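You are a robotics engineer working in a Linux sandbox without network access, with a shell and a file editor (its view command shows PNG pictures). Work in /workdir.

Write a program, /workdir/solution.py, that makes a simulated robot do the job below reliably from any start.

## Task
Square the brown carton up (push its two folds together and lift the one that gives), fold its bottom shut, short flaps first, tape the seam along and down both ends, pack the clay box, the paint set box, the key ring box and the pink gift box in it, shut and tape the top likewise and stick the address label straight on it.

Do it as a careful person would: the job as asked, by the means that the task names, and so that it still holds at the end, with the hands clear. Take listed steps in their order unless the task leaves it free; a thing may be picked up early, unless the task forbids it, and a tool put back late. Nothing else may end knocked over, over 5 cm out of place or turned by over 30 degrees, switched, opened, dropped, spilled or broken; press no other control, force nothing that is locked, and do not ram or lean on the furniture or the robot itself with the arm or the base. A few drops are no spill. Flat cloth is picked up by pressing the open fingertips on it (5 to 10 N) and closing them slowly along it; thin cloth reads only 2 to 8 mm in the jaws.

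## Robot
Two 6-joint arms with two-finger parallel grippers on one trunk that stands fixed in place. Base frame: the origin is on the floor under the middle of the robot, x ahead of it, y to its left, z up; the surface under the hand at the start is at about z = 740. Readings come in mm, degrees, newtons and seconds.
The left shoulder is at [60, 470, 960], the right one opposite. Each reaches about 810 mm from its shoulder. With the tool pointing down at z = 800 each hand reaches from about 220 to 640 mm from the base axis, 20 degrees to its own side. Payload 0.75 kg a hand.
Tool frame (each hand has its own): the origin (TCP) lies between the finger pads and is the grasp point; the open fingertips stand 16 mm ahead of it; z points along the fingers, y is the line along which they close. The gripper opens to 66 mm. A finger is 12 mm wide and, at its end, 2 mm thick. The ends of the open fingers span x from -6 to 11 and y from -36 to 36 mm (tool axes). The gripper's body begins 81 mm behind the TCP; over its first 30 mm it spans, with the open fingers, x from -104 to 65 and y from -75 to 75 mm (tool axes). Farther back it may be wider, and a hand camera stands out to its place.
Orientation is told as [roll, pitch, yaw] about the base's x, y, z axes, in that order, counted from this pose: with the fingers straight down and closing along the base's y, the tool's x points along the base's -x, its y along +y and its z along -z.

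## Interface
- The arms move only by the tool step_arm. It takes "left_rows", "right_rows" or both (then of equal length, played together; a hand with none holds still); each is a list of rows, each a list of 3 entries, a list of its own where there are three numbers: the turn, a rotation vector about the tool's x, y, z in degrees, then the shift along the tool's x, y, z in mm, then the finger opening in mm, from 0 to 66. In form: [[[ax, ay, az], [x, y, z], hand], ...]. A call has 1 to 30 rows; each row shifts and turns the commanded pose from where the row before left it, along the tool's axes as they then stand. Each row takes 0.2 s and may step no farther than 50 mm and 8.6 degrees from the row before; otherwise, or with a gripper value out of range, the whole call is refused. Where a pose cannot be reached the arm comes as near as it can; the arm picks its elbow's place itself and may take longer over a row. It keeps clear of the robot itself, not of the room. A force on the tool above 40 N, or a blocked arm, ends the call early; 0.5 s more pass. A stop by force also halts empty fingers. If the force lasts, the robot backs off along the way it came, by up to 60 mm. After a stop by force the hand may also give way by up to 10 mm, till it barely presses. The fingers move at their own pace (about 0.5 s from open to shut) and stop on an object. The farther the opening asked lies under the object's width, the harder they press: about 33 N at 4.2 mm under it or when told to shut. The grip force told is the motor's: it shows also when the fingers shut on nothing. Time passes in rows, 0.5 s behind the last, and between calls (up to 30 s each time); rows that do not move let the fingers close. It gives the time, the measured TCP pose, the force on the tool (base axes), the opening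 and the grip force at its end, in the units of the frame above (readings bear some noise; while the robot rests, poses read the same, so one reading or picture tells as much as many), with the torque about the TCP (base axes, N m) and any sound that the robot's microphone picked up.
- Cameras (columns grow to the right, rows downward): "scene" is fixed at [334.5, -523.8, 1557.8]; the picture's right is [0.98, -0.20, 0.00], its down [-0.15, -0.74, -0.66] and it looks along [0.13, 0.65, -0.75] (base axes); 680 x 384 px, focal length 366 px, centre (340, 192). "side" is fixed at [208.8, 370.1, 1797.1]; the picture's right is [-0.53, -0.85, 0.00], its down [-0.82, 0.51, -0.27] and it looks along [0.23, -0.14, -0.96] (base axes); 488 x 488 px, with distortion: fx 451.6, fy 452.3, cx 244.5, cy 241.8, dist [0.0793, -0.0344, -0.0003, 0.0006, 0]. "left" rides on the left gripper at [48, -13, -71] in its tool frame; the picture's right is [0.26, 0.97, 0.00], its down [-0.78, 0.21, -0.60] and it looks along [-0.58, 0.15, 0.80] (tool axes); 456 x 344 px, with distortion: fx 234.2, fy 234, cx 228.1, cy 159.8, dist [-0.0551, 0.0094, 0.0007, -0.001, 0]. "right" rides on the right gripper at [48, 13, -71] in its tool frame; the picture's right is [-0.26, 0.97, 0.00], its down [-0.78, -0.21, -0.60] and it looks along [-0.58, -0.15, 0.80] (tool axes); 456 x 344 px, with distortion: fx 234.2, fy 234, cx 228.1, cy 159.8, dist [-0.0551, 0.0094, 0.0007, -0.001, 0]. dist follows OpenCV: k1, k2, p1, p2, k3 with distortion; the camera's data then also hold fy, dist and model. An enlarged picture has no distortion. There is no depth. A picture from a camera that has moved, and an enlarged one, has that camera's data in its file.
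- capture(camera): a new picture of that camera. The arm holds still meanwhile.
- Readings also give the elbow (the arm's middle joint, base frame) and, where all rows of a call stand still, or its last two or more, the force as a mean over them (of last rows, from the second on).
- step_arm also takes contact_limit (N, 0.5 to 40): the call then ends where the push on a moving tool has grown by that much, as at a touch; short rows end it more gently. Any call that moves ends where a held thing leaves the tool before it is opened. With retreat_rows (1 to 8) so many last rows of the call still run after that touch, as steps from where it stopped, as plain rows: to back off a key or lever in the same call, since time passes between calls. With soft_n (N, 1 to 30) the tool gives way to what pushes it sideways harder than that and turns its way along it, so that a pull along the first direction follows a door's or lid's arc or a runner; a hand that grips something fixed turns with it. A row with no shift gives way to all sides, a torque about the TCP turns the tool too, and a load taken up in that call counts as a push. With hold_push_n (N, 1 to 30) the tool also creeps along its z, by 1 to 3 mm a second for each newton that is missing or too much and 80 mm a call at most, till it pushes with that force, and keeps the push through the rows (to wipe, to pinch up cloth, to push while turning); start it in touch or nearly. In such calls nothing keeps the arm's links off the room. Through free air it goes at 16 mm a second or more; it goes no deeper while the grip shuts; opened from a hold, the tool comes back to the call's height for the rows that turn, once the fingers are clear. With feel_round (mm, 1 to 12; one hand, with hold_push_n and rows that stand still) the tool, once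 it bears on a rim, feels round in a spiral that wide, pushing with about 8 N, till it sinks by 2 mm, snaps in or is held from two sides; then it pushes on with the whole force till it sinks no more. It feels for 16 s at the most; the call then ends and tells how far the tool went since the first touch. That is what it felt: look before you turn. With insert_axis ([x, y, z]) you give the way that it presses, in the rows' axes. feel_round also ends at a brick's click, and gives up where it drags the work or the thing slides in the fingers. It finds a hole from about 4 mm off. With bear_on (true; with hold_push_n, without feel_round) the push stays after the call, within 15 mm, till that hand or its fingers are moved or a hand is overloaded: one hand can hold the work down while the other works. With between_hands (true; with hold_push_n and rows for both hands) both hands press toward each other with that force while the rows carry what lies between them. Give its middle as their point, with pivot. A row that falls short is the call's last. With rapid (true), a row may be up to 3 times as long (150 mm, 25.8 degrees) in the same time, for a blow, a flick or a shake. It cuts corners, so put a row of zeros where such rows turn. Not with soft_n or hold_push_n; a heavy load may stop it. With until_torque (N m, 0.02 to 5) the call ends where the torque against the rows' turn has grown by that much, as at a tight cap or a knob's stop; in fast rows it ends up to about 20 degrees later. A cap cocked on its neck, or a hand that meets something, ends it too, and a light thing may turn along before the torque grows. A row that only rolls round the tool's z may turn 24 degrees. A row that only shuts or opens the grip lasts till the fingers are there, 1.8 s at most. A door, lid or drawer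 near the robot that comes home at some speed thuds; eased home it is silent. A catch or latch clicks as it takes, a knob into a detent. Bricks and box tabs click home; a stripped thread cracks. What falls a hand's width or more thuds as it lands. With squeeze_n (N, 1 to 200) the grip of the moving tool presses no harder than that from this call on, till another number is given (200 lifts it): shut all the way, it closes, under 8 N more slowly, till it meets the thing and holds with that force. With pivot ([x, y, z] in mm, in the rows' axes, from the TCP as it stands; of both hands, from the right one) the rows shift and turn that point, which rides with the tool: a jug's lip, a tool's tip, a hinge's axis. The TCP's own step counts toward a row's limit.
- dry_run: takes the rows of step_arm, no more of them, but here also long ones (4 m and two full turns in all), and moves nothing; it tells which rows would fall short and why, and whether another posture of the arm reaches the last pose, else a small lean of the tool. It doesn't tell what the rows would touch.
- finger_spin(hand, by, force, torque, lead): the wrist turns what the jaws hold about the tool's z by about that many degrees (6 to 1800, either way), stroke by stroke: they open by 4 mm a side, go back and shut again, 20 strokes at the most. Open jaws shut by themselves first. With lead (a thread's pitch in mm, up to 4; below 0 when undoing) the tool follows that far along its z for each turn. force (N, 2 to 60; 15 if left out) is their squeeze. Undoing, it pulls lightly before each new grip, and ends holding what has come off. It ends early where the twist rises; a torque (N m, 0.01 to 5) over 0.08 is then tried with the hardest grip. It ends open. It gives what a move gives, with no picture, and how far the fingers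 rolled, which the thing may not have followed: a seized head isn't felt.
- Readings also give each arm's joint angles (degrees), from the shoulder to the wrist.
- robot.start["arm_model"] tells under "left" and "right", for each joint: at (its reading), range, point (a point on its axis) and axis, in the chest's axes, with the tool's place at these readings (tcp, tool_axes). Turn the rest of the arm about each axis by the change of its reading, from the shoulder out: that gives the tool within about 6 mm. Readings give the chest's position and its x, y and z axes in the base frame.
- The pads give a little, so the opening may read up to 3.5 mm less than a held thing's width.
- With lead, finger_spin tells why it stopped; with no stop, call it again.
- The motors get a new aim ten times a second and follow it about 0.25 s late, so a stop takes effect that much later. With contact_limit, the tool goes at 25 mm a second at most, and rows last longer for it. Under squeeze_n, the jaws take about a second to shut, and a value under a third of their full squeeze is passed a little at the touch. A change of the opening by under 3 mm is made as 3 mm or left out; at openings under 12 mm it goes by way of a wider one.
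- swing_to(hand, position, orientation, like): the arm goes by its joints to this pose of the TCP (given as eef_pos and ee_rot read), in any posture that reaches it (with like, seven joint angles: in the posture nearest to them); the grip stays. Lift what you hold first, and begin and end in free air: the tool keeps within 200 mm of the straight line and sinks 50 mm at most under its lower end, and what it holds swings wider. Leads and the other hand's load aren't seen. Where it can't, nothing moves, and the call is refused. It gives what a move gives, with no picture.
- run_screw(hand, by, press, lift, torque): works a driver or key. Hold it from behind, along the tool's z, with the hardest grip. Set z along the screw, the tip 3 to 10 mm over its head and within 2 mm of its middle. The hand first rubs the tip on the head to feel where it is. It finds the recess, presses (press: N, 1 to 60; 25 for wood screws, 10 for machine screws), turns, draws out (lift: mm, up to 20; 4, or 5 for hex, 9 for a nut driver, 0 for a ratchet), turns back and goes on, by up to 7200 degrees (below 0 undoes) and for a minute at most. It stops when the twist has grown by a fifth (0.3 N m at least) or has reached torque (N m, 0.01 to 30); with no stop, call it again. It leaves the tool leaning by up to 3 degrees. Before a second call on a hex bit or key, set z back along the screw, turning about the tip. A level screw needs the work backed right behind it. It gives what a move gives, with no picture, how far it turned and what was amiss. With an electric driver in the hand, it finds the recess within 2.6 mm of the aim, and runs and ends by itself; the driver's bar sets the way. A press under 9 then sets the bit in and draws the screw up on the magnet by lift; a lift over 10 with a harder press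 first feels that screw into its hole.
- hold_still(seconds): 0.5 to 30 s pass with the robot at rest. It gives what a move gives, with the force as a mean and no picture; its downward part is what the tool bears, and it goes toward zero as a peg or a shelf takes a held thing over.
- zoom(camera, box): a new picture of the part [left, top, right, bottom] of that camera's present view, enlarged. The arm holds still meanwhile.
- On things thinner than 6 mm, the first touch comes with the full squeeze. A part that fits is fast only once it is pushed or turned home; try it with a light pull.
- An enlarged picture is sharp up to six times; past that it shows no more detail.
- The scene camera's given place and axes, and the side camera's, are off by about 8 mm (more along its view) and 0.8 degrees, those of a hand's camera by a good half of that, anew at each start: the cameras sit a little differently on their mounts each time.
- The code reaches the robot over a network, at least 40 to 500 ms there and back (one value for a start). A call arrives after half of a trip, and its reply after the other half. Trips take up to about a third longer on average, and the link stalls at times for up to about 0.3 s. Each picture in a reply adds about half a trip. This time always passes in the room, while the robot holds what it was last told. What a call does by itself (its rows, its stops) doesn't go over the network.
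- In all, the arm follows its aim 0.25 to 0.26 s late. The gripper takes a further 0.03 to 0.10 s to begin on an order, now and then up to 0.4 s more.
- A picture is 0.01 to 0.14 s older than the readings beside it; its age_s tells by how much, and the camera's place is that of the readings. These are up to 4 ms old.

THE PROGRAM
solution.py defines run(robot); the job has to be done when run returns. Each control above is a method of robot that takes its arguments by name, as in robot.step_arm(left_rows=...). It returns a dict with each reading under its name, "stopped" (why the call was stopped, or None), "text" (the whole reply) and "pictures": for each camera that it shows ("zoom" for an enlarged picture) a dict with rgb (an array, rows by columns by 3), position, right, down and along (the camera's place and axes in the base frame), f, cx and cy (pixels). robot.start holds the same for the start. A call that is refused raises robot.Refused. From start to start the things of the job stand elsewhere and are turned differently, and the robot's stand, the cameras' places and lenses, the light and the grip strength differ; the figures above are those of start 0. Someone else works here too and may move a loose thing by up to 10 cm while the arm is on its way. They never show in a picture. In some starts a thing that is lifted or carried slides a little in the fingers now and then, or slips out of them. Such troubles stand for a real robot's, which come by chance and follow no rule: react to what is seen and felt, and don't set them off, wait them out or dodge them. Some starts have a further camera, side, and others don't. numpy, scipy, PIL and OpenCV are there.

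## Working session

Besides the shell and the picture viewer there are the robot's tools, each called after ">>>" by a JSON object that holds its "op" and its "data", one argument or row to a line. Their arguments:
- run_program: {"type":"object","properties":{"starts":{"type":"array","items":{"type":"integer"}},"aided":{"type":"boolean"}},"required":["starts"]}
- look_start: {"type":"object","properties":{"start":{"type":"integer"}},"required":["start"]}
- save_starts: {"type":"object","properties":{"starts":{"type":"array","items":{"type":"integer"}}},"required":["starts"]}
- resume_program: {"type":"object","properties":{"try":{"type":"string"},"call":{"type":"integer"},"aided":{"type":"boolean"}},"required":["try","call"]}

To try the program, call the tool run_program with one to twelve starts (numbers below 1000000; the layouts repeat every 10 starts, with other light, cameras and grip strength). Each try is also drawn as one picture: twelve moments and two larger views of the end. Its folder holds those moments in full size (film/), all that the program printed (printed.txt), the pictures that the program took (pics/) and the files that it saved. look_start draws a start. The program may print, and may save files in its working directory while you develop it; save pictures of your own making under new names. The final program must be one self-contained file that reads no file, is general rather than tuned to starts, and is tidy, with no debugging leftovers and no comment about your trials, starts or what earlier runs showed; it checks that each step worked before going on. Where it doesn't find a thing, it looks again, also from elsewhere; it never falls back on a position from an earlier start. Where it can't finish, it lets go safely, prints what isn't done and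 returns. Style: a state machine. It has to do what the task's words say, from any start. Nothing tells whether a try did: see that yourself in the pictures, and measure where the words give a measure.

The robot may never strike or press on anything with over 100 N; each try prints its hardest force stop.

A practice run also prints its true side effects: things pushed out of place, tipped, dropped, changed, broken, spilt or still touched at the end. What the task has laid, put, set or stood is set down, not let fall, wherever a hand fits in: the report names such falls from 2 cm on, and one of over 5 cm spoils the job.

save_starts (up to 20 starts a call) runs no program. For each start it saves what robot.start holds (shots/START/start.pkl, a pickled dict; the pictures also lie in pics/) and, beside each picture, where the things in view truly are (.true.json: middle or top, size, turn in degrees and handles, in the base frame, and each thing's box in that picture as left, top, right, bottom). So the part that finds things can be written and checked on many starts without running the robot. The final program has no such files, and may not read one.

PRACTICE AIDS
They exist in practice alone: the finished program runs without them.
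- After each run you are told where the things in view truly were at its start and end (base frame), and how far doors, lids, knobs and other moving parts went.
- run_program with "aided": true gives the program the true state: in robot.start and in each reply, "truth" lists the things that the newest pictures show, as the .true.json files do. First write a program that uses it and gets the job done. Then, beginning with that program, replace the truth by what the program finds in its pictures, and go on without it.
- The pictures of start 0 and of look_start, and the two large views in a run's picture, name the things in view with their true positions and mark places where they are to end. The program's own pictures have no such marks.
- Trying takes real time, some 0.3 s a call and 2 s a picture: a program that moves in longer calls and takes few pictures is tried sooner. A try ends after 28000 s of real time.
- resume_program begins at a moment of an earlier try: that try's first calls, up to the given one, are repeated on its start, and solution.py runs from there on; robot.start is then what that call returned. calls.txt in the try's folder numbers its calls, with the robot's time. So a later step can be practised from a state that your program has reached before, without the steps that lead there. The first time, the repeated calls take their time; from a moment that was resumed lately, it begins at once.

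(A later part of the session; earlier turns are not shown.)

```bash
cd /workdir/dev/src; sed -n 1,420p g_job.py
```

```text
# ----------------------------------------------------------------------------------------------------- the job

GOALS = SQUARED, BOTTOM, PACKED, TOP, LABELLED = ('square the carton up', 'shut and tape its bottom', 'pack the boxes',
                                                  'shut and tape its top', 'stick the label on')
CARTON = 'carton'
BOXES = (CLAY, PAINT, KEYS, GIFT)
SLOTS = {CLAY: (34, 7, 8), PAINT: (-33, 7, -8), GIFT: (34, 43, 0), KEYS: (-33, 39, 0)}  # aside, floor, the hand's tilt
WALL_PUSH = 6.3  # with which the tape is rolled on to the end walls
LABEL_ASIDE = -18  # from the seam
SIGHTS = ((120, 40, 90), (180, 40, 120), (200, 40, -120), (60, 55, 30), (100, 40, -90), (140, 40, -60),
          (140, 40, -30), (80, 40, 90), (80, 40, 120))  # bearing, slope and spin of the left camera in calibrating


def check(condition, complaint):
    if not condition:
        raise Trouble(complaint)


class Job(Rig):
    """Each state does one step, checks it and returns the next state."""

    def __init__(self, robot):
        super().__init__(robot)
        self.carton = None
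        self.place = {}  # of the things: x, y, heading, height
        self.tries = 0  # how often the present step has failed
        self.aside = 0  # how far from the middle of the folds the hands take the flat carton
        self.table_error = np.zeros(2)  # how much too high each hand takes the table to be
        self.front = None  # the table reaches at least this near to the robot
        self.home = None  # where the tape gun belongs
        self.grasp = None  # of the tape gun, while it is held
        self.snug = None  # the jaws' opening while the gun hangs straight
        self.resumption = None  # the state to go on with after a mishap
        self.unpacked = list(BOXES)
        self.done = set()
        self.state = self.calibrate

    # ---- knowing where things are

    def expect(self, carton):
        self.carton = carton
        self.obstacles[CARTON] = carton.block

    def note(self, name, x):
        self.place[name] = x
        self.obstacles[name] = room_taken(name, x)

    def find(self, name, side, near, reach, views=(), distance=330):
        """Find a thing in the views given; look again from other sides until it is plain to see."""
        views = list(views)
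        for bearing, slope in ((180, 85), (200, 55), (140, 60), (250, 65), (100, 70), (None, None)):
            if views:
                result = locate(views, name, near, reach)
                if result.share > .6 and result.count > 45 and result.doubt[:2].max() < 2:
                    return self.note(name, result.x)
                if result.share > .4:
                    near = result.x
            if slope:
                views += self.look(side, vec(*near[:2], KINDS[name].height), bearing * -MIRROR[side], slope, distance)
        raise Trouble(f'the {name} is not to be seen')

    def see_carton(self, *others, sides=SIDES):
        """Measure the carton, which is as expected or like one of the others, though perhaps shifted."""
        stance = self.carton.stance
        middle = self.carton.block.centre + Z * self.carton.block.half[2] / 2
        spread = (15, 15, 8, 10, .1, .1, .1, .1) if stance == LYING else (15, 15, 8, 8, 20, 20, 20, 20)

        def model(x):
            return Carton(stance, *x).shape

        views = []
        for bearing, slope in ((125, 62), (170, 50), (85, 50)):
            for side in sides:
                views += self.look(side, middle, bearing * -MIRROR[side], slope, 390)
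            views += self.close_ups(middle, 520)
            starts = [carton.numbers + np.eye(8)[2] * turn for carton in (self.carton, *others) for turn in (0, -8, 8, -18, 18)]
            result = fit(views, model, search(views, model, starts, kraft, 130, 9), spread, kraft, (16, 12, 8, 5, 3, 3))
            if result.share > .5 and result.doubt[:2].max() < 2:
                self.expect(Carton(stance, *result.x))
                return self.carton
        raise Trouble('the carton is not to be seen')

    # ---- getting ready

    def calibrate(self):
        self.obstacles = {'things': Block((500, 0, TABLE + 40), (500, 1300, 90))}
        self.park(*SIDES)
        views = [self.picture(name) for name in self.fixed]
        ahead = (SHOULDER[LEFT] + SHOULDER[RIGHT]) / 2 + vec(370, 100, 0)
        x = search(views, lying_carton, [vec(*ahead[:2], a, 2) for a in range(60, 121, 6)], kraft, 160, 13)
        x = fit(views, lying_carton, x, (30, 30, 8, .01), kraft, (20, 12, 8, 6)).x
        middle = Carton(LYING, *x).block.centre
        views = self.close_ups(middle, 520)
        for side in SIDES:
            m = -MIRROR[side]
            for bearing, slope, spin in SIGHTS:
                try:
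                    self.go(side, self.viewpoint(side, middle + Y * 15 * m, bearing * m, slope, spin * m, 400))
                except Unreachable:
                    continue
                views.append(self.picture(side))
            self.park(side)
        result = self.fit_errors(views, x)
        check(result.share > .75, 'the pictures of the flat carton do not agree')
        self.expect(Carton(LYING, *result.x[:3], 2))
        return self.survey

    def survey(self):
        for side, names, y in ((LEFT, BOXES + (BOARD,), 420), (RIGHT, (LABEL, GUN), -340)):
            middle = vec(self.carton.centre[0] + 20, y, TABLE + 30)
            views = []
            for along, bearing in ((-70, 180), (70, 180), (0, 230)):
                views += self.look(side, middle + Y * along, bearing * -MIRROR[side], 85 - abs(bearing - 180) / 2, 370)
            for name in names:
                self.find(name, side, middle - X * 60 * (name == GUN), 190, views)
            self.park(side)
        del self.obstacles['things']
        self.front = max(self.place[GUN][0] - 101, self.carton.centre[0] - 130)
        self.home = self.place[GUN]
        return self.slide

    # ---- squaring up

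    def elbow_room(self, pairs):
        blocks = [block for name, block in self.obstacles.items() if name not in (CARTON, GUN)]
        return min(clearance(pose, blocks) for pair in pairs for pose in pair)

    def opened_place(self, aside):
        """Where the carton is to lie once it is open."""
        places = [Carton(LYING, max(395, self.front + 90), self.place[LABEL][1] + dy, 90, 2) for dy in range(270, 229, -8)]
        return max(places, key=lambda place: min(14, self.elbow_room(chisels(place, a, aside) for a in (60, 100))))

    def room_to_open(self, flat, goal, aside):
        """How far the card and both hands stay from all else if the carton is squared up from this place."""
        rim = flat.block.centre + lattice(-flat.block.half, flat.block.half, 25) @ flat.block.R.T
        return min([self.elbow_room(opening_path(flat, goal, aside, (2, 20, 35)) + [chisels(flat, 2, aside, 7)])]
                   + [block.distance(rim).min() + 4 for block in self.blocks(but=(CARTON, GUN))[1:]])

    def slide(self):
        """Drag the flat carton to where both hands have room at its folds."""
        flat = self.see_carton(*[self.carton.folded(skew=skew) for skew in (2, 25, 50, 75)])
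        if flat.skew > 65:
            return self.stand_up
        opened = {aside: self.opened_place(aside) for aside in (0, -15, -30)}

        def room(place, aside):
            return self.room_to_open(place, opened[aside], aside)

        self.aside = max(opened, key=lambda aside: min(room(flat, aside), 10) + aside / 30)
        if room(flat, self.aside) > 5 or flat.skew > 7:
            return self.square
        places = [(Carton(LYING, x, flat.centre[1] + dy, turn, 2), aside) for aside in (0, -30) for turn in (82, 90, 98)
                  for x in np.arange(max(345, self.front + 30), flat.centre[0] + 15, 12) for dy in range(-36, 37, 9)]
        goal, aside = max(places, key=lambda place: min(room(*place), 16)
                          - norm((place[0].numbers - flat.numbers)[:3] * (1, 1, 2)) / 60)
        if room(goal, aside) < room(flat, self.aside) + 3:
            return self.square
        for side, pose in zip(SIDES, pressers(flat, 0, 45)):
            self.go(side, pose)
        self.move_both(pressers(flat, 0, 8), pressers(flat, 10), step=8)
        self.move_both(pressers(flat.toward(goal, .1), 10, 0, flat), pressers(goal, 10, 0, flat), step=5, turn=1)
        self.move_both(pressers(goal, 0, 3), pressers(goal, 0, 60), step=12)
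        self.expect(goal)
        return self.slide

    def chisel_edges(self):
        return np.array([self.arm[side].point(edge) for side, edge in zip(SIDES, CHISEL_EDGES)])

    def part_walls(self):
        """Start the flat carton opening. Its walls part only if the fingertips bear at the height of the hinges."""
        flat, aside = self.carton, self.aside

        def span():
            return norm(np.subtract(*self.chisel_edges()))

        def let_go(complaint):
            self.move_both(chisels(flat, 2, aside, 2, lifts, 0), chisels(flat, 2, aside, 7, lifts + 60, 0), step=8)
            raise Trouble(complaint)

        self.move_both(chisels(flat, 2, aside, 7, (8, 2), 0), step=12)
        self.move_both(chisels(flat, 2, aside, 7, (-4, -12), 0), step=2.5)
        self.table_error = self.chisel_edges()[:, 2] - TABLE - (1.9, .5)
        lifts = self.table_error + (0, (-.4, -1.6, .8)[self.tries % 3])
        self.move_both(chisels(flat, 2, aside, 7, lifts + (2, 3), 0), chisels(flat, 2, aside, 6, lifts, 0), step=3)
        self.settle(*SIDES, within=1)
        self.move_both(chisels(flat, 2, aside, -2.5, lifts, 0), chisels(flat, 2, aside, -2.5, lifts, .3), step=2)
        if span() < LENGTH + WIDTH - 7:
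            let_go('a fingertip has missed its fold')
        self.move_both(chisels(flat, 2, aside, 0, lifts))
        closed = span()
        self.move_both(*[chisels(flat, angle, aside, 0, lifts) for angle in (2.5, 3, 3.5, *range(4, 22))])
        if closed < LENGTH + WIDTH - 12 or not 3 < closed - span() < 16:
            self.move_both(*[chisels(flat, angle, aside, 0, lifts, .3 + angle / 60) for angle in range(20, 1, -2)])
            let_go('the walls did not part')

    def square(self):
        """Push the folds together, lift the one that gives, and bend the walls past square so that they stay open."""
        flat, goal, aside = self.carton, self.opened_place(self.aside), self.aside
        first = flat.skew if flat.skew > 7 else 2
        for side, pose in zip(SIDES, chisels(flat, first, aside, 7, (60, 60), 0)):
            self.go(side, pose)
        if first == 2:
            self.part_walls()
        else:
            self.move_both(chisels(flat, first, aside, 7, self.table_error, 0), step=8)
            self.settle(*SIDES)
            self.move_both(chisels(flat, first, aside, -2, self.table_error, .3), step=2)
        lifts = self.table_error + (1, 0)
        self.move_both(*opening_path(flat, goal, aside, np.arange(max(first, 20) + 2, 102, 2.5), lifts))
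        self.shift(LEFT, goal.t * 12 + Z * 12, goal.t * 30 + Z * 60, goal.t * 70 + Z * 70, step=12)
        self.move(RIGHT, *[chisels(goal, angle, aside)[1] for angle in (*range(104, 133, 4), *range(128, 99, -4))])
        self.move(RIGHT, *[chisels(goal, angle, aside, 2, (0, -3), 0)[1] for angle in range(96, 71, -3)], step=4)
        self.shift(RIGHT, Z * 50 - goal.t * 40)
        self.expect(goal.folded(skew=74))
        return self.slide

    def stand_up(self):
        """Pinch the top wall by its bottom flap and tip the tube on end, bottom up."""
        lying = self.carton
        goal = Carton(UPTURNED, max(385, self.front + 60), 32, 108, 74)
        start = lying.point(70 - WIDTH * cos(lying.skew), -47, TABLE + CARD + WIDTH * sin(lying.skew) + CARD / 2)
        end = goal.point(70 - WIDTH / 2 * cos(goal.skew), WIDTH / 2 * sin(goal.skew) + CARD / 2, goal.short_hinge - 1)

        def hand(point, pitch, jaw, carton=lying):
            return placed(point, axes_zx(carton.w * cos(pitch) - Z * sin(pitch), carton.t), jaw)

        self.park(RIGHT)
        self.go(LEFT, hand(start - lying.w * 110 + Z * 60, 18, 44))
        self.move(LEFT, *[hand(start - lying.w * back, pitch, 44) for back, pitch in ((95, 18), (22, 15), (0, 7))], step=12)
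        self.grip(LEFT, 0)
        check(1 < self.left.opening < 8, 'the wall is not between the fingers')
        path = []
        for share in np.linspace(0, 1, 18):
            pitch = 7 + 83 * share
            point = (start + (end - start) * share) * (1, 1, 0) + Z * (TABLE + 14 + 172 * sin(pitch) + 150 * cos(pitch))
            path.append(hand(point, pitch, 0, lying.toward(goal, share)))
        self.move(LEFT, *path, step=12, turn=4)
        self.move(LEFT, hand(end, 90, 0, goal), step=4)
        self.grip(LEFT, 24)
        self.move(LEFT, hand(end + Z * 40, 90, 24, goal),
                  placed(end + Z * 100 + goal.t * 20, axes_zx(leaning(goal.t, 20), goal.t)), step=10)
        self.expect(goal)
        self.done.add(SQUARED)
        return self.true_up

    def true_up(self):
        """Twist the skewed tube past square, so that it springs back to nearly square."""
        carton = self.see_carton(self.carton.folded(skew=84))
        if carton.skew > 81:
            return self.crease
        for side, pose in zip(SIDES, end_holders(carton, carton.skew, 36)):
            self.go(side, raised(side, pose, 105))
        self.move_both([pose.shifted(Z * 60) for pose in end_holders(carton, carton.skew, 36)],
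                       end_holders(carton, carton.skew, 36), *[end_holders(carton, carton.skew, 0)] * 3, step=12)
        check(all(1 < arm.opening < 8 for arm in self.arm.values()), 'an end wall is not between the fingers')
        self.move_both(end_holders(carton, 120, 0), end_holders(carton, 90, 0), turn=3)
        out = [pose.shifted(Z * 60) for pose in end_holders(carton, 90, 36)]
        self.move_both(*[end_holders(carton, 90, 36)] * 3, out, [raised(*hand, 45) for hand in zip(SIDES, out)], step=12)
        self.expect(carton.folded(skew=84))
        return self.true_up

    # ---- folding an end shut

    def taping_place(self):
        label = self.place[LABEL]
        return Carton(self.carton.stance, max(420, self.front + 95), label[1] + 218, 141, *self.carton.numbers[3:])

    def crease(self):
        """Fold both short flaps right against their walls, so that they stay flat, and carry the carton to the tape."""
        carton, goal = self.carton, self.taping_place()
        for side, pose in zip(SIDES, straddlers(carton, -52, -55)):
            self.go(side, raised(side, pose, 50))
        way = ((-48, -55), (-38, -55), (-10, -48), (6, -30), (9, 0), (9, 32))
        self.move_both(*[straddlers(carton, inside, depth) for inside, depth in way], step=9)
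        self.move_both(*[straddlers(carton, 4, 32, 0)] * 4)
        check(all(4.5 < arm.opening < 14 for arm in self.arm.values()), 'a short flap is not folded against its wall')
        self.move_both(*[straddlers(carton.toward(goal, k), 4, 32 - 4 * (k < 1), 0) for k in np.linspace(0, 1, 9)],
                       step=9, turn=3)
        out = straddlers(goal, 9, -10)
        self.move_both(*[straddlers(goal, 9, 32)] * 3, out, [raised(*hand, 80, 20) for hand in zip(SIDES, out)], step=12)
        self.expect(goal.folded(100, carton.flaps[1], 100, carton.flaps[3]))
        return self.shut

    def shut(self):
        """Fold both long flaps down, and hand them over to the left hand alone."""
        carton = self.see_carton()
        first = min(carton.flaps[1], carton.flaps[3])
        ready = folders(carton, first - 17, 88) if first < -25 else folders(carton, first, 62, 24)
        for side, pose in zip(SIDES, ready):
            self.go(side, raised(side, pose, 50, 12))
        self.move_both(ready, step=12)
        self.move_both(folders(carton, first, 65 if first < -25 else 50, 4), step=6)
        self.move_both(*[folders(carton, angle, np.interp(angle, (-55, -24), (65, 50)), -2, min(9, 2 + (angle - first) / 3.5))
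                         for angle in np.append(np.arange(first + 4, 90, 4), 92)])
        check(max(arm.point(TIP)[2] for arm in self.arm.values()) < carton.top + 9, 'the long flaps do not go down')
        self.move(LEFT, *[folders(carton, angle)[0] for angle in range(85, 10, -10)])
        self.shift(LEFT, carton.w * 20 + Z * 35)
        self.expect(carton.folded(100, 40, 100, 90))
        carton = self.see_carton(sides=(LEFT,))
        self.go(LEFT, seam_holder(carton, 32, 88))
        self.move(LEFT, seam_holder(carton, 32, 43), seam_holder(carton, 10, 24, 5), seam_holder(carton, 0, 6, 9),
                  seam_holder(carton, 0, 2, 24), step=6)
        self.shift(RIGHT, ZERO, Z * 40 - carton.w * 60)
        self.expect(carton.folded(100, 90, 100, 90))
        check(self.left.point(TIP)[2] < carton.top + 8, 'the long flaps are not held shut')
        return self.fetch_gun

    # ---- taping

    def hold_gun(self, grasp):
        self.grasp, arm = grasp, self.right
        arm.spot, arm.load = grasp.point(ROLLER), (GUN_MASS, grasp.point(GUN_CENTRE))
        arm.held = np.column_stack([grasp.point(GUN_BALLS[:, :3]), GUN_BALLS[:, 3]])

    def roll(self, *stops, step=6, turn=2.5):
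        self.move(RIGHT, *[taping(self.carton, self.grasp, *stop) for stop in stops], step=step, turn=turn)
        check(16 < self.right.opening < 32, 'the tape gun has left the hand')

    def roller_height(self):
        return self.right.point(self.right.spot)[2] - self.carton.top

    def see_grasp(self, views, spread):
        """Measure how the gun sits in the hand."""
        hand = self.right.pose

        def model(x):
            gun = Grasp(*x).gun
            return posed(HANDLE_AND_TAPE, hand.p + hand.R @ gun.p, hand.R @ gun.R)

        result = fit(views, model, self.grasp._replace(give=0), spread, amber, (45, 28, 16, 9, 5, 3, 3), step=4)
        check(result.share > .35, 'the tape gun is not to be seen in the hand')
        self.hold_gun(Grasp(*result.x[:3]))

    def see_seam(self):
        """Find the dark line between the flaps in a picture of the left hand, which looks along it."""
        view, carton = self.picture(LEFT), self.carton
        s, w = np.arange(-100, 21, 6.), np.arange(-30, 30.1, .5)
        light = view.sample(brightness, view.project(carton.point(s[:, None, None], w[:, None], carton.top)))
        light = np.nan_to_num(light, nan=255) / np.median(np.nan_to_num(light, nan=255), 1)[:, None]
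        dark = light.min(1) < .75
        if dark.sum() > 10:
            line, misses = np.polyfit(s[dark], w[light.argmin(1)][dark], 1, full=True)[:2]
            if misses < dark.sum():
                self.expect(Carton(carton.stance, *carton.point(0, line[1], 0)[:2],
                                   carton.heading - heading((1, line[0])), *carton.numbers[3:]))
        return view

    def gun_yaw(self, place):
        """The heading nearest to the gun's with which the wrist can take it."""
        for yaw in np.arange(place[2], place[2] - 25, -1):
            if self.right.postures(propping(place, yaw, PICK, 0)[0], 1, 4):
                return yaw
        raise Unreachable('the hand cannot turn to the tape gun')

    def fetch_gun(self):
        self.find(GUN, RIGHT, self.place[GUN], 130)
        place = self.place[GUN]
        path = propping(place, self.gun_yaw(place), PICK, 1)
        self.go(RIGHT, path[0].shifted(Z * 70).having(jaw=50))
        self.move(RIGHT, path[0].having(jaw=50), step=8)
        self.settle(RIGHT)
        self.grip(RIGHT, 0)
        check(18 < self.right.opening < 25, 'the handle is not between the fingers')
        del self.obstacles[GUN]
        self.right.load = (.4, NIP)
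        self.move(RIGHT, *path[1:], step=12)
        self.hold_gun(Grasp())
        self.shift(RIGHT, Z * 60, step=12)
        self.play({RIGHT: joint_path(self.right, [self.right.posture, GUN_UP, GATES[1]], 0, 30, 5)})
        self.swing(RIGHT, GATES[-1])
        return self.tape_first_end

    def carry_gun(self, *stop):
        q = self.right.solve(taping(self.carton, self.grasp, *stop), GATES[-1])
        self.play({RIGHT: joint_path(self.right, [self.right.posture, q], 0, 30, 5)})

    def press_wall(self, end, heights, leans):
        """Roll the tape on to an end wall. The gun gives way in the jaws meanwhile, which their opening tells."""
        inward, s, sag, rips = -self.carton.t * end, 124, 0, 0

        def press(s, height, lean, push, step=3):
            self.roll((s * end, height + sag, lean * end, inward * push), step=step, turn=2)
            self.hold_gun(self.grasp._replace(give=-end * 4.2 * max(0, self.right.opening - self.snug)))

        stops = np.linspace((heights[0], leans[0]), (heights[1], leans[1]), 9)
        press(143, *stops[0], 0, step=8)
        sag -= self.roller_height() - heights[0]
        press(128, *stops[0], 2)
        for height, lean in (stops[0], stops[0], *stops):
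            press(s, height, lean, WALL_PUSH)
            rips += self.heard('rip')
            s -= 2 * (WALL_PUSH - self.right.pressing(inward))
            sag -= .25 * (self.roller_height() - height)
        press(s, *stops[-1], 1)
        press(138, *stops[-1], 0)
        self.hold_gun(self.grasp._replace(give=0))
        check(rips, 'no tape came off on an end wall')

    def tape_first_end(self):
        self.carry_gun(-160, 40, -20)
        self.snug = self.right.opening
        self.see_grasp([self.see_seam()], (6, 8, 4, .1))
        self.press_wall(-1, (-47, -12), (54, 62))
        self.roll((-140, 14, -50, ZERO, -6), (-135, 32, -25, ZERO, -10), (-110, 34, 0, ZERO, -10))
        return self.tape_seam

    def tape_seam(self):
        self.see_grasp([self.see_seam()], (5, .1, .1, .1))
        carton = self.carton
        self.roll((-97, 22, 0), (-97, 9, 0, -Z * 8), step=3)
        height = self.roller_height()
        self.roll((-97, height, 0, -Z * 12), (-14, height, 0, -Z * 12), step=5)
        self.shift(LEFT, ZERO, Z * 40, Z * 20 + carton.w * 170)
        self.roll((0, height, 0, -Z * 12), (110, height, 27, -Z * 12), step=5)
        self.roll(*[(105, height, 48 - 2 * push, -Z * push) for push in np.arange(9.5, 4, -.7)])
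        self.go(LEFT, top_holder(carton, 35).shifted(carton.w * 40))
        self.move(LEFT, top_holder(carton, 8))
        self.move(LEFT, top_holder(carton, 2, 24), step=5)
        self.roll((104, 30, 45), (140, 30, 60))
        return self.tape_last_end
```

```bash
cd /workdir/dev/src; sed -n 420,700p g_job.py; cat z_run.py
```

```text
        return self.tape_last_end

    def tape_last_end(self):
        self.press_wall(1, (-11, -48), (69, 62))
        self.roll((144, 0, 54), (190, 45, 42, ZERO, -5), step=8)
        self.shift(LEFT, ZERO, Z * 50)
        self.park(LEFT)
        self.roll((150, 50, 10, ZERO, -8), step=20, turn=4)
        return self.return_gun

    def return_gun(self):
        arm, home = self.right, self.home
        path = propping(home, self.gun_yaw(home), self.grasp, 2)[::-1]
        self.play({RIGHT: joint_path(arm, [arm.posture, GATES[-1]], 0, 30, 5)})
        self.swing(RIGHT, GATES[1])
        above = arm.solve(path[0].shifted(Z * 60), GUN_UP)
        self.play({RIGHT: joint_path(arm, [arm.posture, GUN_UP, above], 0, 30, 5)})
        self.move(RIGHT, path[0], step=10)
        arm.load, arm.held, arm.spot = (.4, NIP), EMPTY, TIP
        self.move(RIGHT, *path[1:], step=12)
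        arm.load, self.grasp = NO_LOAD, None
        self.note(GUN, home)
        self.grip(RIGHT, 50)
        self.shift(RIGHT, Z * 80)
        return self.inspect_tape

    def tape_gaps(self):
        """The number of spots along the seam and down the ends that are no warmer in colour than the card beside them."""
        carton = self.see_carton(self.carton.folded(100, 45, 100, 45))
        views = self.close_ups(carton.point(0, 0, carton.top), 400)
        for side, end in zip(SIDES, (1, -1)):
            views += self.look(side, carton.point(85 * end, 0, carton.top - 10), heading(carton.t * end - carton.w * .6), 45, 270)
        spots = [(carton.point(s, 0, carton.top), Z) for s in np.linspace(-100, 100, 12)]
        spots += [(carton.point(113.5 * end, 0, carton.top - down), carton.t * end) for end in (1, -1) for down in (14, 29, 43)]
        gaps = 0
        for spot, out in spots:
            across = spot + np.outer((-12, -7, 7, 12, -48, -40, 40, 48), carton.w)
            warm = [view.sample(warmth, view.project(across)) for view in views if unit(view.pose.p - spot) @ out > .25]
            excess = [w[:4].mean() - np.median(w[4:]) for w in warm if np.isfinite(w).all()]
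            gaps += bool(excess) and max(excess) < .05
        return gaps

    def inspect_tape(self):
        self.find(GUN, RIGHT, self.home, 130)
        check(not self.tape_gaps(), 'the tape has gaps')
        self.done.add(BOTTOM if self.carton.stance == UPTURNED else TOP)
        return self.flip if self.carton.stance == UPTURNED else self.fetch_label

    # ---- packing

    def flip(self):
        """Turn the carton over between the hands, in the air."""
        carton = self.see_carton()
        place = Carton(UPTURNED, max(392, self.front + 55), 32, carton.heading)
        low = TABLE + 77

        def hands(at, z, turn, pitch, off=0, push=8):
            return flippers(at, z, turn, pitch, off, push)

        for side, pose, bent in zip(SIDES, hands(carton, 870, 0, 25, 45, 0), (1, -1)):
            self.go(side, pose, bent)
        self.move_both(hands(carton, 846, 0, 28, 25, 0), hands(carton, 842, 0, 28, 3, 0), step=6)
        self.move_both(hands(carton, 842, 0, 28, 0, 4), hands(carton, 842, 0, 28), step=2)
        self.move_both(hands(carton, 870, 0, 20), hands(place, 938, 0, 0), step=10, turn=3)
        self.move_both(*[hands(place, 938, turn, 0) for turn in (45, 90, 135, 180)], turn=5)
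        self.move_both(hands(place, 890, 180, 15), hands(place, low + 13, 180, 27), step=10, turn=3)
        self.move_both(hands(place, low, 180, 27), step=3)
        self.move_both(hands(place, low, 180, 27, 2, 0), hands(place, low + 13, 180, 27, 30, 0), step=5)
        self.move_both(hands(place, low + 80, 180, 20, 60, 0))
        self.expect(Carton(UPRIGHT, *place.numbers[:3]))
        return self.spread

    def spread(self):
        """Bend the long flaps outward, to make room for the hand."""
        carton = self.see_carton(self.carton.folded(0, -55, 0, -55))
        if max(carton.flaps[1], carton.flaps[3]) < -40:
            return self.take_box
        for side, pose in zip(SIDES, spreaders(carton, 9, 105)):
            self.go(side, pose)
        self.move_both(spreaders(carton, 16, 60), step=12)
        self.move_both(*[spreaders(carton, angle, 52, np.clip(1 - angle / 4, 0, 7)) for angle in range(5, -121, -5)])
        self.move_both(*[spreaders(carton, angle) for angle in range(-110, -30, 10)])
        self.move_both([arm.aim.shifted(Z * 60) for arm in self.arm.values()])
        self.expect(carton.folded(0, -55, 0, -55))
        return self.spread

    def box_grip(self, name):
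        """The pose from which to take a box across its width, with the most room for the fingers."""
        (x, y, yaw, _), (length, width, height) = self.place[name], SIZES[name]
        on_board = self.obstacles[BOARD].distance(vec(x, y, TABLE + 4)) < 0
        top = vec(x, y, TABLE + 9 * on_board + height + 1)
        others = [self.obstacles[other] for other in self.obstacles if other not in (name, BOARD)]
        homeward = unit((SHOULDER[LEFT] + Y * 100 - top) * (1, 1, 0))
        ways = [rot(Z, yaw + turn) @ X for turn in range(0, 360, 90 if length == width else 180)]
        poses = [Pose(top, axes_zx(leaning(way, 12), way), min(66, width + 16)) for way in ways]
        poses = [pose for pose in poses if self.left.postures(pose.shifted(Z * 60), 1, 6)]
        check(poses, f'the {name} is out of reach')
        return max(poses, key=lambda pose: min(clearance(pose, others), 3) + pose.R[:, 0] @ homeward)

    def take_box(self):
        if not self.unpacked:
            self.done.add(PACKED)
            return self.true_up
        name = self.unpacked[0]
        self.park(RIGHT)
        self.find(name, LEFT, self.place[name], 130)
        pick = self.box_grip(name)
        self.go(LEFT, pick.shifted(Z * 70).having(jaw=66))
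        self.move(LEFT, pick.shifted(Z * 34), step=10)
        kind, found = KINDS[name], self.place[name]
        now = fit([self.picture(LEFT)], kind.at, found, (4, 4, 2, 1), kind.colour, (9, 5, 3, 3), step=3)
        if now.share < .4 or norm((now.x - found)[:2]) > 7:
            self.shift(LEFT, Z * 70)
            return self.take_box
        self.move(LEFT, pick.shifted((now.x - found)[:3] * (1, 1, 0)), step=6)
        self.settle(LEFT)
        self.grip(LEFT, 0)
        check(abs(self.left.opening - SIZES[name][1] + 1) < 5, f'the {name} is not between the fingers')
        self.left.held = np.array([(x, 0, 18, 34) for x in (-30, 0, 30)], float)
        del self.obstacles[name]
        self.shift(LEFT, Z * 60, step=10)
        return self.put_box

    def put_box(self):
        """The two long boxes go on the carton's floor, the two small ones on those; all keep clear of the short flaps."""
        name, carton = self.unpacked[0], self.carton
        (_, width, height), (aside, floor, tilt) = SIZES[name], SLOTS[name]
        put = Pose(carton.point(0, aside - .3 * tilt, TABLE + floor + height + 5 + .4 * abs(tilt)),
                   rot(carton.t, -tilt) @ axes_zx(leaning(carton.t, 12), carton.t), 0)
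        self.go(LEFT, put.shifted(Z * (985 - put.p[2])))
        self.move(LEFT, put.shifted(Z * 32))
        try:
            self.move(LEFT, put, step=5)
        except Stopped:
            check(self.left.pose.p[2] < put.p[2] + 26, f'the {name} does not go down')
        self.unpacked.pop(0)
        self.left.held = EMPTY
        self.grip(LEFT, width + 8)
        self.shift(LEFT, Z * 30 - carton.w * tilt / 2, Z * (930 - put.p[2]), step=12)
        self.see_carton(sides=(LEFT,))
        return self.take_box

    # ---- the label

    def fetch_label(self):
        carton = self.see_carton()
        self.find(LABEL, RIGHT, self.place[LABEL], 130)
        x, y, yaw, _ = self.place[LABEL]
        way = rot(Z, yaw) @ X
        pinch = label_holder(vec(x, y, KINDS[LABEL].height + 4) - way * 57, yaw, 30, 26)
        self.go(RIGHT, pinch.shifted(Z * 40 - way * 45), -1)
        self.move(RIGHT, pinch.shifted(Z * 10 - way * 30), step=10)
        self.settle(RIGHT)
        self.move(RIGHT, pinch, step=5)
        self.settle(RIGHT)
        self.grip(RIGHT, 0)
        self.shift(RIGHT, Z * 12 - way * 5, Z * 23 - way * 7, step=4)
        self.shift(RIGHT, Z * 25 - way * 18, Z * 50, step=6)
        return self.lay_label

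    def lay_label(self):
        """See how the label hangs, set its free edge on the carton, and lay the rest down after it."""
        carton = self.carton
        straight, shift, twist = carton.heading - 180, ZERO, 0

        def edge(s, height):
            return carton.point(s, LABEL_ASIDE, carton.top + height)

        def hand(s, height, jaw=0):
            return label_holder(edge(s, height) - shift, straight - twist, 24, jaw)

        self.move(RIGHT, hand(36, 110), hand(36, 95))
        self.settle(RIGHT)
        views = self.look(LEFT, edge(0, 60), 70, 60, 330) + self.close_ups(edge(0, 60), 300)
        wanted = vec(*edge(36, 95)[:2], straight, carton.top + 95, 15)
        starts = [wanted + np.eye(5)[2] * turn for turn in range(-24, 25, 8)]
        result = fit(views, hanging_label, search(views, hanging_label, starts, white, 24, 4), (8, 8, 8, 4, 6), white, step=5)
        check(result.share > .4, 'the label is not in the hand')
        shift, twist = (result.x - wanted)[[0, 1, 3]], result.x[2] - straight
        self.move(RIGHT, hand(36, 72), step=6)
        self.settle(RIGHT)
        self.move(RIGHT, hand(38, 58), hand(44, 42), hand(50, 28), hand(53, 14), *[hand(54, 14, 14)] * 3, step=5)
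        out = -unit(self.right.aim.R[:, 2] * (1, 1, 0))
        self.shift(RIGHT, out * 22 + Z * 6, out * 10 + Z * 20, step=6)
        return self.press_label

    def press_label(self):
        """Dab the label down from end to end; a stroke would drag the carton along."""
        carton = self.carton
        R = axes_zy(leaning(rot(Z, 30) @ carton.t, 32), Z)

        def hand(s, height, push=0):
            return placed(carton.point(s, LABEL_ASIDE, carton.top + height), R, 0, -Z * push)

        dabs = [hand(s, *stop) for s in np.linspace(46, -52, 7) for stop in ((9,), (1, 5), (1, 5), (9,))]
        self.move(RIGHT, hand(55, 30), *dabs, hand(-30, 90), step=17, turn=7)
        views = [self.picture(LEFT)] + self.close_ups(carton.point(0, 0, carton.top), 300)
        wanted = vec(*carton.point(-3, LABEL_ASIDE, 0)[:2], carton.heading, carton.top)
        result = fit(views, KINDS[LABEL].at, wanted, (8, 8, 8, 2), white, step=5)
        if result.share > .5 and abs(result.x[2] - carton.heading) < 6:
            self.done.add(LABELLED)

    # ---- after a mishap

    def withdraw(self, side):
        """Open a hand that carries nothing, and draw it back until it has room."""
        arm = self.arm[side]
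        self.grip(side, min(66, arm.opening + 20))
        for way in [Z * 10] + [Z * 8 - arm.aim.R[:, 2] * 30] * 4 + [Z * 30] * 4:
            if self.space(side, arm.jaw).room(arm.posture) > 15:
                return
            if arm.postures(arm.aim.shifted(way), np.sign(arm.posture[4])):
                self.shift(side, way, step=8)

    def recover(self):
        """Get the hands clear, and go back to a state that begins with a look."""
        for side, name in ((RIGHT, GUN), (LEFT, self.unpacked and self.unpacked[0])):
            arm = self.arm[side]
            if len(arm.held) and arm.opening < 15:
                self.note(name, vec(*arm.pose.p[:2], *self.place[name][2:]))
                arm.load, arm.held, arm.spot, self.grasp = NO_LOAD, EMPTY, TIP, None
        if len(self.left.held):
            self.shift(LEFT, Z * max(0, 985 - self.left.aim.p[2]), step=10)
            return self.put_box
        if self.grasp:
            if self.right.posture[4] < 0:
                s = (self.right.point(self.right.spot) - self.carton.centre) @ self.carton.t
                self.shift(RIGHT, self.carton.t * np.sign(s) * 15 * (abs(s) > 110), Z * max(0, 45 - self.roller_height()))
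            self.withdraw(LEFT)
            self.park(LEFT)
            return self.return_gun
        for side in SIDES:
            self.withdraw(side)
        self.park(*SIDES)
        return self.resumption

    def let_go(self):
        """Set down what is still held, and leave the hands clear."""
        for side, arm in self.arm.items():
            with suppress(Trouble):
                if len(arm.held):
                    self.shift(side, Z * (TABLE + 20 - arm.aim.p[2]), step=5, contact_limit=12)
            with suppress(Trouble):
                self.withdraw(side)

    def run(self):
        back_to = {self.square: self.slide, self.stand_up: self.slide, self.crease: self.true_up, self.put_box: self.take_box}
        for state in (self.fetch_gun, self.tape_first_end, self.tape_seam, self.tape_last_end, self.return_gun,
                      self.inspect_tape):
            back_to[state] = self.shut
        back_to[self.lay_label] = self.fetch_label
        visits, failures = Counter(), Counter()
        while self.state:
            state, step = self.state, (self.state, len(self.done), len(self.unpacked))
            visits[step] += 1
            self.tries = failures[step]
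            if self.tries > 4 or visits[step] > 14:
                self.let_go()
                break
            try:
                self.state = state()
            except Trouble as trouble:
                print(f'{state.__name__}: {trouble}')
                failures[step] += 1
                if state != self.recover:
                    self.resumption = back_to.get(state, state)
                self.state = self.recover
        undone = [goal for goal in GOALS if goal not in self.done]
        print('Not done: ' + '; '.join(undone) if undone else 'All done.')


def run(robot):
    Job(robot).run()
```

```bash
cd /workdir/dev/src; cat a_geo.py b_arm.py
```

```text
"""Square, shut, tape, pack and label a carton with two arms.

The job is a state machine (class Job). It stands on four layers: geometry, a controller for the soft arms,
a planner for moves through free air, and vision that fits the outlines of known shapes to the pictures.
Lengths are in mm, angles in degrees, forces in newtons; vectors are in the base frame unless said otherwise.
"""
import math
from collections import Counter
from contextlib import suppress
from typing import NamedTuple

import cv2
import numpy as np
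from scipy.spatial.transform import Rotation

# ---------------------------------------------------------------------------------------------------- geometry

X, Y, Z = np.eye(3)
ZERO = np.zeros(3)
DOWN = np.diag([-1., 1., -1.])
TIP = np.array([0., 0., 16.])
norm = np.linalg.norm


def vec(*values):
    return np.array(values, float)


def sin(angle):
    return math.sin(math.radians(angle))


def cos(angle):
    return math.cos(math.radians(angle))


def unit(v):
    return v / norm(v)


def heading(v):
    return math.degrees(math.atan2(v[1], v[0]))


def wrapped(angle, period=360):
    return (angle + period / 2) % period - period / 2


def from_rotvec(v):
    return cv2.Rodrigues(np.radians(np.asarray(v, float)))[0]


def rotvec(R):
    return np.degrees(Rotation.from_matrix(R).as_rotvec())


def rot(axis, angle):
    return from_rotvec(unit(axis) * angle)


def axes_zx(z, x):
    """Tool axes with z as given and x as near as may be to the given one."""
    z = unit(z)
    x = unit(x - z * (x @ z))
    return np.column_stack([x, np.cross(z, x), z])


def axes_zy(z, y):
    return axes_zx(z, np.cross(y, z))


def leaning(way, angle):
    """Direction of fingers that point down from a hand which leans toward `way`."""
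    return -Z * cos(angle) - way * sin(angle)


class Pose(NamedTuple):
    """An aim for a hand. `jaw` and `push` (the force to press with) stay as they were if left out."""
    p: np.ndarray
    R: np.ndarray
    jaw: float = None
    push: np.ndarray = None

    def shifted(self, by):
        return self._replace(p=self.p + by)

    def having(self, **changes):
        return self._replace(**changes)


def placed(point, R, jaw=None, push=None, spot=TIP):
    """The pose that brings `spot` (tool frame) to `point`."""
    return Pose(point - R @ spot, R, jaw, push)


class Block:
    def __init__(self, centre, size, yaw=0.):
        self.centre, self.half, self.R = np.asarray(centre, float), np.asarray(size, float) / 2, rot(Z, yaw)

    def distance(self, points):
        d = np.abs((points - self.centre) @ self.R) - self.half
        return norm(np.maximum(d, 0), axis=-1) + np.minimum(d.max(-1), 0)


class Trouble(Exception):
    """A step did not go as planned; the job looks again and may repeat it."""


class Stopped(Trouble):
    """The robot ended a move early."""


class Unreachable(Trouble):
    """No posture or no free way leads to a pose."""


# -------------------------------------------------------------------------------------------------- kinematics

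SIDES = LEFT, RIGHT = 'left', 'right'
OTHER = {LEFT: RIGHT, RIGHT: LEFT}
MIRROR = {LEFT: -1., RIGHT: 1.}
SHOULDER = {LEFT: vec(60, 470, 960), RIGHT: vec(60, -470, 960)}
UPPER_ARM, FOREARM, HAND, BEND = 305.9, 300., 199.8, 11.31
LIMITS = np.array([[-175, 175], [-104, 70], [2, 178], [-175, 175], [-105, 126], [-175, 175]], float)
FLANGE = np.array([[0, 0, 1], [0, 1, 0], [-1, 0, 0]], float)


def chain(side, q):
    """The six joint axes, the elbow, the wrist and the tool's axes."""
    m = MIRROR[side]
    base = from_rotvec((0, 0, m * q[0]))
    elbow = SHOULDER[side] + base @ vec(sin(q[1] + BEND), 0, cos(q[1] + BEND)) * UPPER_ARM
    fore = base @ from_rotvec((0, q[1] + q[2] - 90, 0))
    rolled = fore @ from_rotvec((m * q[3], 0, 0))
    R = rolled @ from_rotvec((0, q[4], 0)) @ from_rotvec((m * q[5], 0, 0)) @ FLANGE
    axes = np.array([m * Z, base[:, 1], base[:, 1], m * fore[:, 0], rolled[:, 1], m * R[:, 2]])
    return axes, elbow, elbow + fore[:, 0] * FOREARM, R


def forward(side, q):
    _, _, wrist, R = chain(side, q)
    return Pose(wrist + R[:, 2] * HAND, R)


def seated(side, pose, seat, back=False):
    """The pose as it comes out with the arm's base turned and shifted by six numbers, or the way back from that."""
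    R, shoulder = from_rotvec(seat[:3]), SHOULDER[side]
    if back:
        return pose.having(p=shoulder + R.T @ (pose.p - shoulder - seat[3:]), R=R.T @ pose.R)
    return pose.having(p=shoulder + seat[3:] + R @ (pose.p - shoulder), R=R @ pose.R)


def inverse(side, pose):
    """The two elbow-up postures of a pose, the wrist bent either way; none if it is out of reach."""
    m = MIRROR[side]
    w = pose.p - pose.R[:, 2] * HAND - SHOULDER[side]
    d = norm(w)
    if not 60 < d < UPPER_ARM + FOREARM - .5:
        return []
    lift = math.degrees(math.acos((UPPER_ARM ** 2 + d ** 2 - FOREARM ** 2) / (2 * UPPER_ARM * d)))
    knee = math.degrees(math.acos((UPPER_ARM ** 2 + FOREARM ** 2 - d ** 2) / (2 * UPPER_ARM * FOREARM)))
    q2, q3 = heading((w[2], norm(w[:2]))) - lift - BEND, 180 - knee + BEND
    M = (from_rotvec((0, 0, heading(w))) @ from_rotvec((0, q2 + q3 - 90, 0))).T @ pose.R @ FLANGE.T
    q5 = math.degrees(math.acos(min(1, max(-1, M[0, 0]))))
    return [vec(m * heading(w), q2, q3, m * heading((-g * M[2, 0], g * M[1, 0])), g * q5,
                m * heading((g * M[0, 2], g * M[0, 1]))) for g in (1, -1)]


def joint_margin(q):
    return np.minimum(q - LIMITS[:, 0], LIMITS[:, 1] - q).min()


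def nearest(postures, q):
    return min(postures, key=lambda other: np.abs(other - q).sum())


# ----------------------------------------------------------------------------------------------------- control

SOFTNESS = vec(.75, .17, .11, .5, .4, 4.)  # degrees that a joint gives per N m
STICTION = vec(.08, .72, .28, .08, .14, .12)  # degrees that a moving joint trails its command
NO_LOAD, EMPTY = (0., ZERO), np.zeros((0, 4))


class Arm:
    """One arm in true coordinates. Its commands lead the aim by what weight, push and friction will take away."""

    def __init__(self, side, reply):
        self.side = side
        self.offset = np.zeros(6)  # true joint angles less the readings
        self.seat = np.zeros(6)  # how far its base is turned and shifted
        self.load = NO_LOAD  # kg, and its centre in the tool frame
        self.spot = TIP  # where the push acts, tool frame
        self.held = EMPTY  # balls round what the hand carries, tool frame
        self.jaw = 66.
        self.read(reply)
        self.adopt()

    def read(self, reply):
        self.reading = np.delete(np.array(reply[self.side + '_joint angles'], float), 2)
        self.opening = reply[self.side + '_opening']

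    @property
    def q(self):
        return self.reading + self.offset

    @property
    def pose(self):
        return self.at(self.q)

    def at(self, q):
        return seated(self.side, forward(self.side, q), self.seat)

    def point(self, spot):
        return self.pose.p + self.pose.R @ spot

    def adopt(self):
        """Take the place where the arm is for its aim; its command is then known only roughly."""
        self.posture, self.way, self.bias = self.q, np.zeros(6), np.zeros(6)
        self.aim = self.pose.having(jaw=self.jaw, push=ZERO)
        self.command, self.adrift = self.lead(), True

    def torques(self):
        axes, elbow, wrist, R = chain(self.side, self.posture)
        shoulder, p = SHOULDER[self.side], wrist + R[:, 2] * HAND
        pivots = np.array([shoulder, shoulder, elbow, wrist, wrist, wrist])
        masses = ((.79, shoulder + (elbow - shoulder) * .67, 2), (.32, elbow + (wrist - elbow) * .35, 3),
                  (.41, elbow + (wrist - elbow) * .85, 4), (.665, wrist + R[:, 2] * 90.5, 6),
                  (self.load[0], p + R @ self.load[1], 6))
        torque = -(axes * np.cross(p + R @ self.spot - pivots, self.aim.push)).sum(1)
        for mass, centre, joints in masses:
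            torque[:joints] += (axes * np.cross(centre - pivots, -Z * 9.81 * mass)).sum(1)[:joints]
        return torque / 1000

    def lead(self):
        q = self.posture - self.offset - SOFTNESS * self.torques() + STICTION * self.way + self.bias
        return forward(self.side, q)

    def pressing(self, way):
        """The force with which the hand presses in a level direction, told by how far the first joint gives."""
        lever = MIRROR[self.side] * np.cross(self.point(self.spot) - SHOULDER[self.side], way)[2] / 1000
        return self.aim.push @ way - (self.q - self.posture)[0] / SOFTNESS[0] / lever

    def postures(self, pose, bent=None, margin=0):
        return [q for q in inverse(self.side, seated(self.side, pose, self.seat, back=True))
                if joint_margin(q - self.offset) > margin and (bent is None or q[4] * bent > 0)]

    def solve(self, pose, near=None):
        postures = self.postures(pose)
        if not postures:
            raise Unreachable(f'the {self.side} hand cannot reach {pose.p.round()}')
        return nearest(postures, self.posture if near is None else near)

    def check(self, path):
        q = self.posture
        for pose in path:
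            q, before = self.solve(pose, q), q
            if np.abs(q - before).max() > 40:
                raise Unreachable(f'the {self.side} wrist would flip at {pose.p.round()}')

    def row(self, pose):
        """The step_arm row that moves the aim on to this pose."""
        q = self.solve(pose)
        self.way = np.clip(self.way + (q - self.posture) / .12, -1, 1)
        self.posture, self.aim, self.jaw = q, pose, pose.jaw
        old, new = self.command, self.lead()
        turn, shift = rotvec(old.R.T @ new.R), old.R.T @ (new.p - old.p)
        turn *= min(1, 8.5 / (norm(turn) + 1e-9))
        shift *= min(1, 49.5 / (norm(shift) + 1e-9))
        self.command = Pose(old.p + old.R @ shift, old.R @ from_rotvec(turn))
        return [turn.round(4).tolist(), shift.round(3).tolist(), float(pose.jaw)]

    def line(self, poses, step, turn, start=None):
        """Poses, one a row, along straight lines through the given ones."""
        path, a = [], start or self.aim
        for b in poses:
            b = filled(b, a)
            path += between(a, b, rows_between(a, b, step, turn))
            a = b
        return path


def filled(pose, before):
    return pose.having(jaw=before.jaw if pose.jaw is None else pose.jaw,
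                       push=before.push if pose.push is None else pose.push)


def rows_between(a, b, step, turn):
    return max(1, math.ceil(max(norm(b.p - a.p) / step, norm(rotvec(b.R @ a.R.T)) / turn, norm(b.push - a.push) / 5)))


def between(a, b, rows):
    v = rotvec(b.R @ a.R.T)
    return [Pose(a.p + (b.p - a.p) * k, from_rotvec(v * k) @ a.R, b.jaw, a.push + (b.push - a.push) * k)
            for k in np.arange(1, rows + 1) / rows]


class Arms:
    """Both arms, moved through the robot's calls."""

    def __init__(self, robot):
        self.robot = robot
        self.reply = robot.start
        self.arm = {side: Arm(side, robot.start) for side in SIDES}
        self.left, self.right = self.arm[LEFT], self.arm[RIGHT]

    def call(self, name, **arguments):
        try:
            reply = getattr(self.robot, name)(**arguments)
        except self.robot.Refused as refusal:
            raise Unreachable(f'{name} was refused: {refusal}') from None
        if 'time_s' in reply:
            self.reply = reply
            for arm in self.arm.values():
                arm.read(reply)
            if reply['stopped'] or 'out of reach' in reply['text']:
                for arm in self.arm.values():
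                    arm.adopt()
                raise Stopped(reply['stopped'] or 'out of reach')
        return reply

    def heard(self, sound):
        return any(sound in line.split('heard')[1] for line in self.reply['text'].split('\n') if 'heard' in line)

    def play(self, paths, **options):
        for side, path in paths.items():
            self.arm[side].check(path)
        count = max(map(len, paths.values()))
        for first in range(0, count, 30):
            rows = range(first, min(count, first + 30))
            self.call('step_arm', **options, **{side + '_rows': [self.arm[side].row(path[min(i, len(path) - 1)])
                                                                for i in rows] for side, path in paths.items()})

    def move(self, side, *poses, step=20, turn=6, **options):
        self.play({side: self.arm[side].line(poses, step, turn)}, **options)

    def move_both(self, *pairs, step=20, turn=6, **options):
        """Both hands pass each pair of poses (left, right) at the same time."""
        paths, last = {LEFT: [], RIGHT: []}, (self.left.aim, self.right.aim)
        for pair in pairs:
            pair = [filled(b, a) for a, b in zip(last, pair)]
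            rows = max(rows_between(a, b, step, turn) for a, b in zip(last, pair))
            for side, a, b in zip(SIDES, last, pair):
                paths[side] += between(a, b, rows)
            last = pair
        self.play(paths, **options)

    def shift(self, side, *shifts, **options):
        """Move on by each shift in turn, without pushing."""
        aim = self.arm[side].aim.having(push=ZERO)
        self.move(side, *[aim.shifted(total) for total in np.cumsum(shifts, 0)], **options)

    def grip(self, side, jaw, **options):
        self.play({side: [self.arm[side].aim.having(jaw=jaw)] * 3}, **options)

    def swing(self, side, q):
        """Go by the joints to a posture. This also tells the robot the whole command anew."""
        arm = self.arm[side]
        arm.way, arm.bias = np.clip((q - arm.q) / 2, -1, 1), np.zeros(6)
        arm.posture, arm.aim = q, arm.at(q).having(jaw=arm.jaw, push=ZERO)
        arm.command = arm.lead()
        rpy = Rotation.from_matrix(arm.command.R @ DOWN).as_euler('xyz', degrees=True)
        try:
            self.call('swing_to', hand=side, position=arm.command.p.round(2).tolist(),
                      orientation=rpy.round(3).tolist(), like=np.insert(q - arm.offset, 2, 0).round(1).tolist())
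        except Unreachable:
            arm.adopt()
            raise
        arm.adrift = False

    def settle(self, *sides, within=1.2):
        """Take up what is left between aim and reading while the hands are in free air."""
        for _ in range(3):
            astray = [self.arm[side] for side in sides if norm(self.arm[side].pose.p - self.arm[side].aim.p) > within]
            if not astray:
                return
            for arm in astray:
                error = arm.posture - arm.q
                off = np.abs(error) > vec(.08, .1, .1, .25, .25, .5)
                arm.bias[off] += .8 * error[off]
                arm.way[off] = np.sign(error[off])
            self.play({arm.side: [arm.aim] for arm in astray})
```

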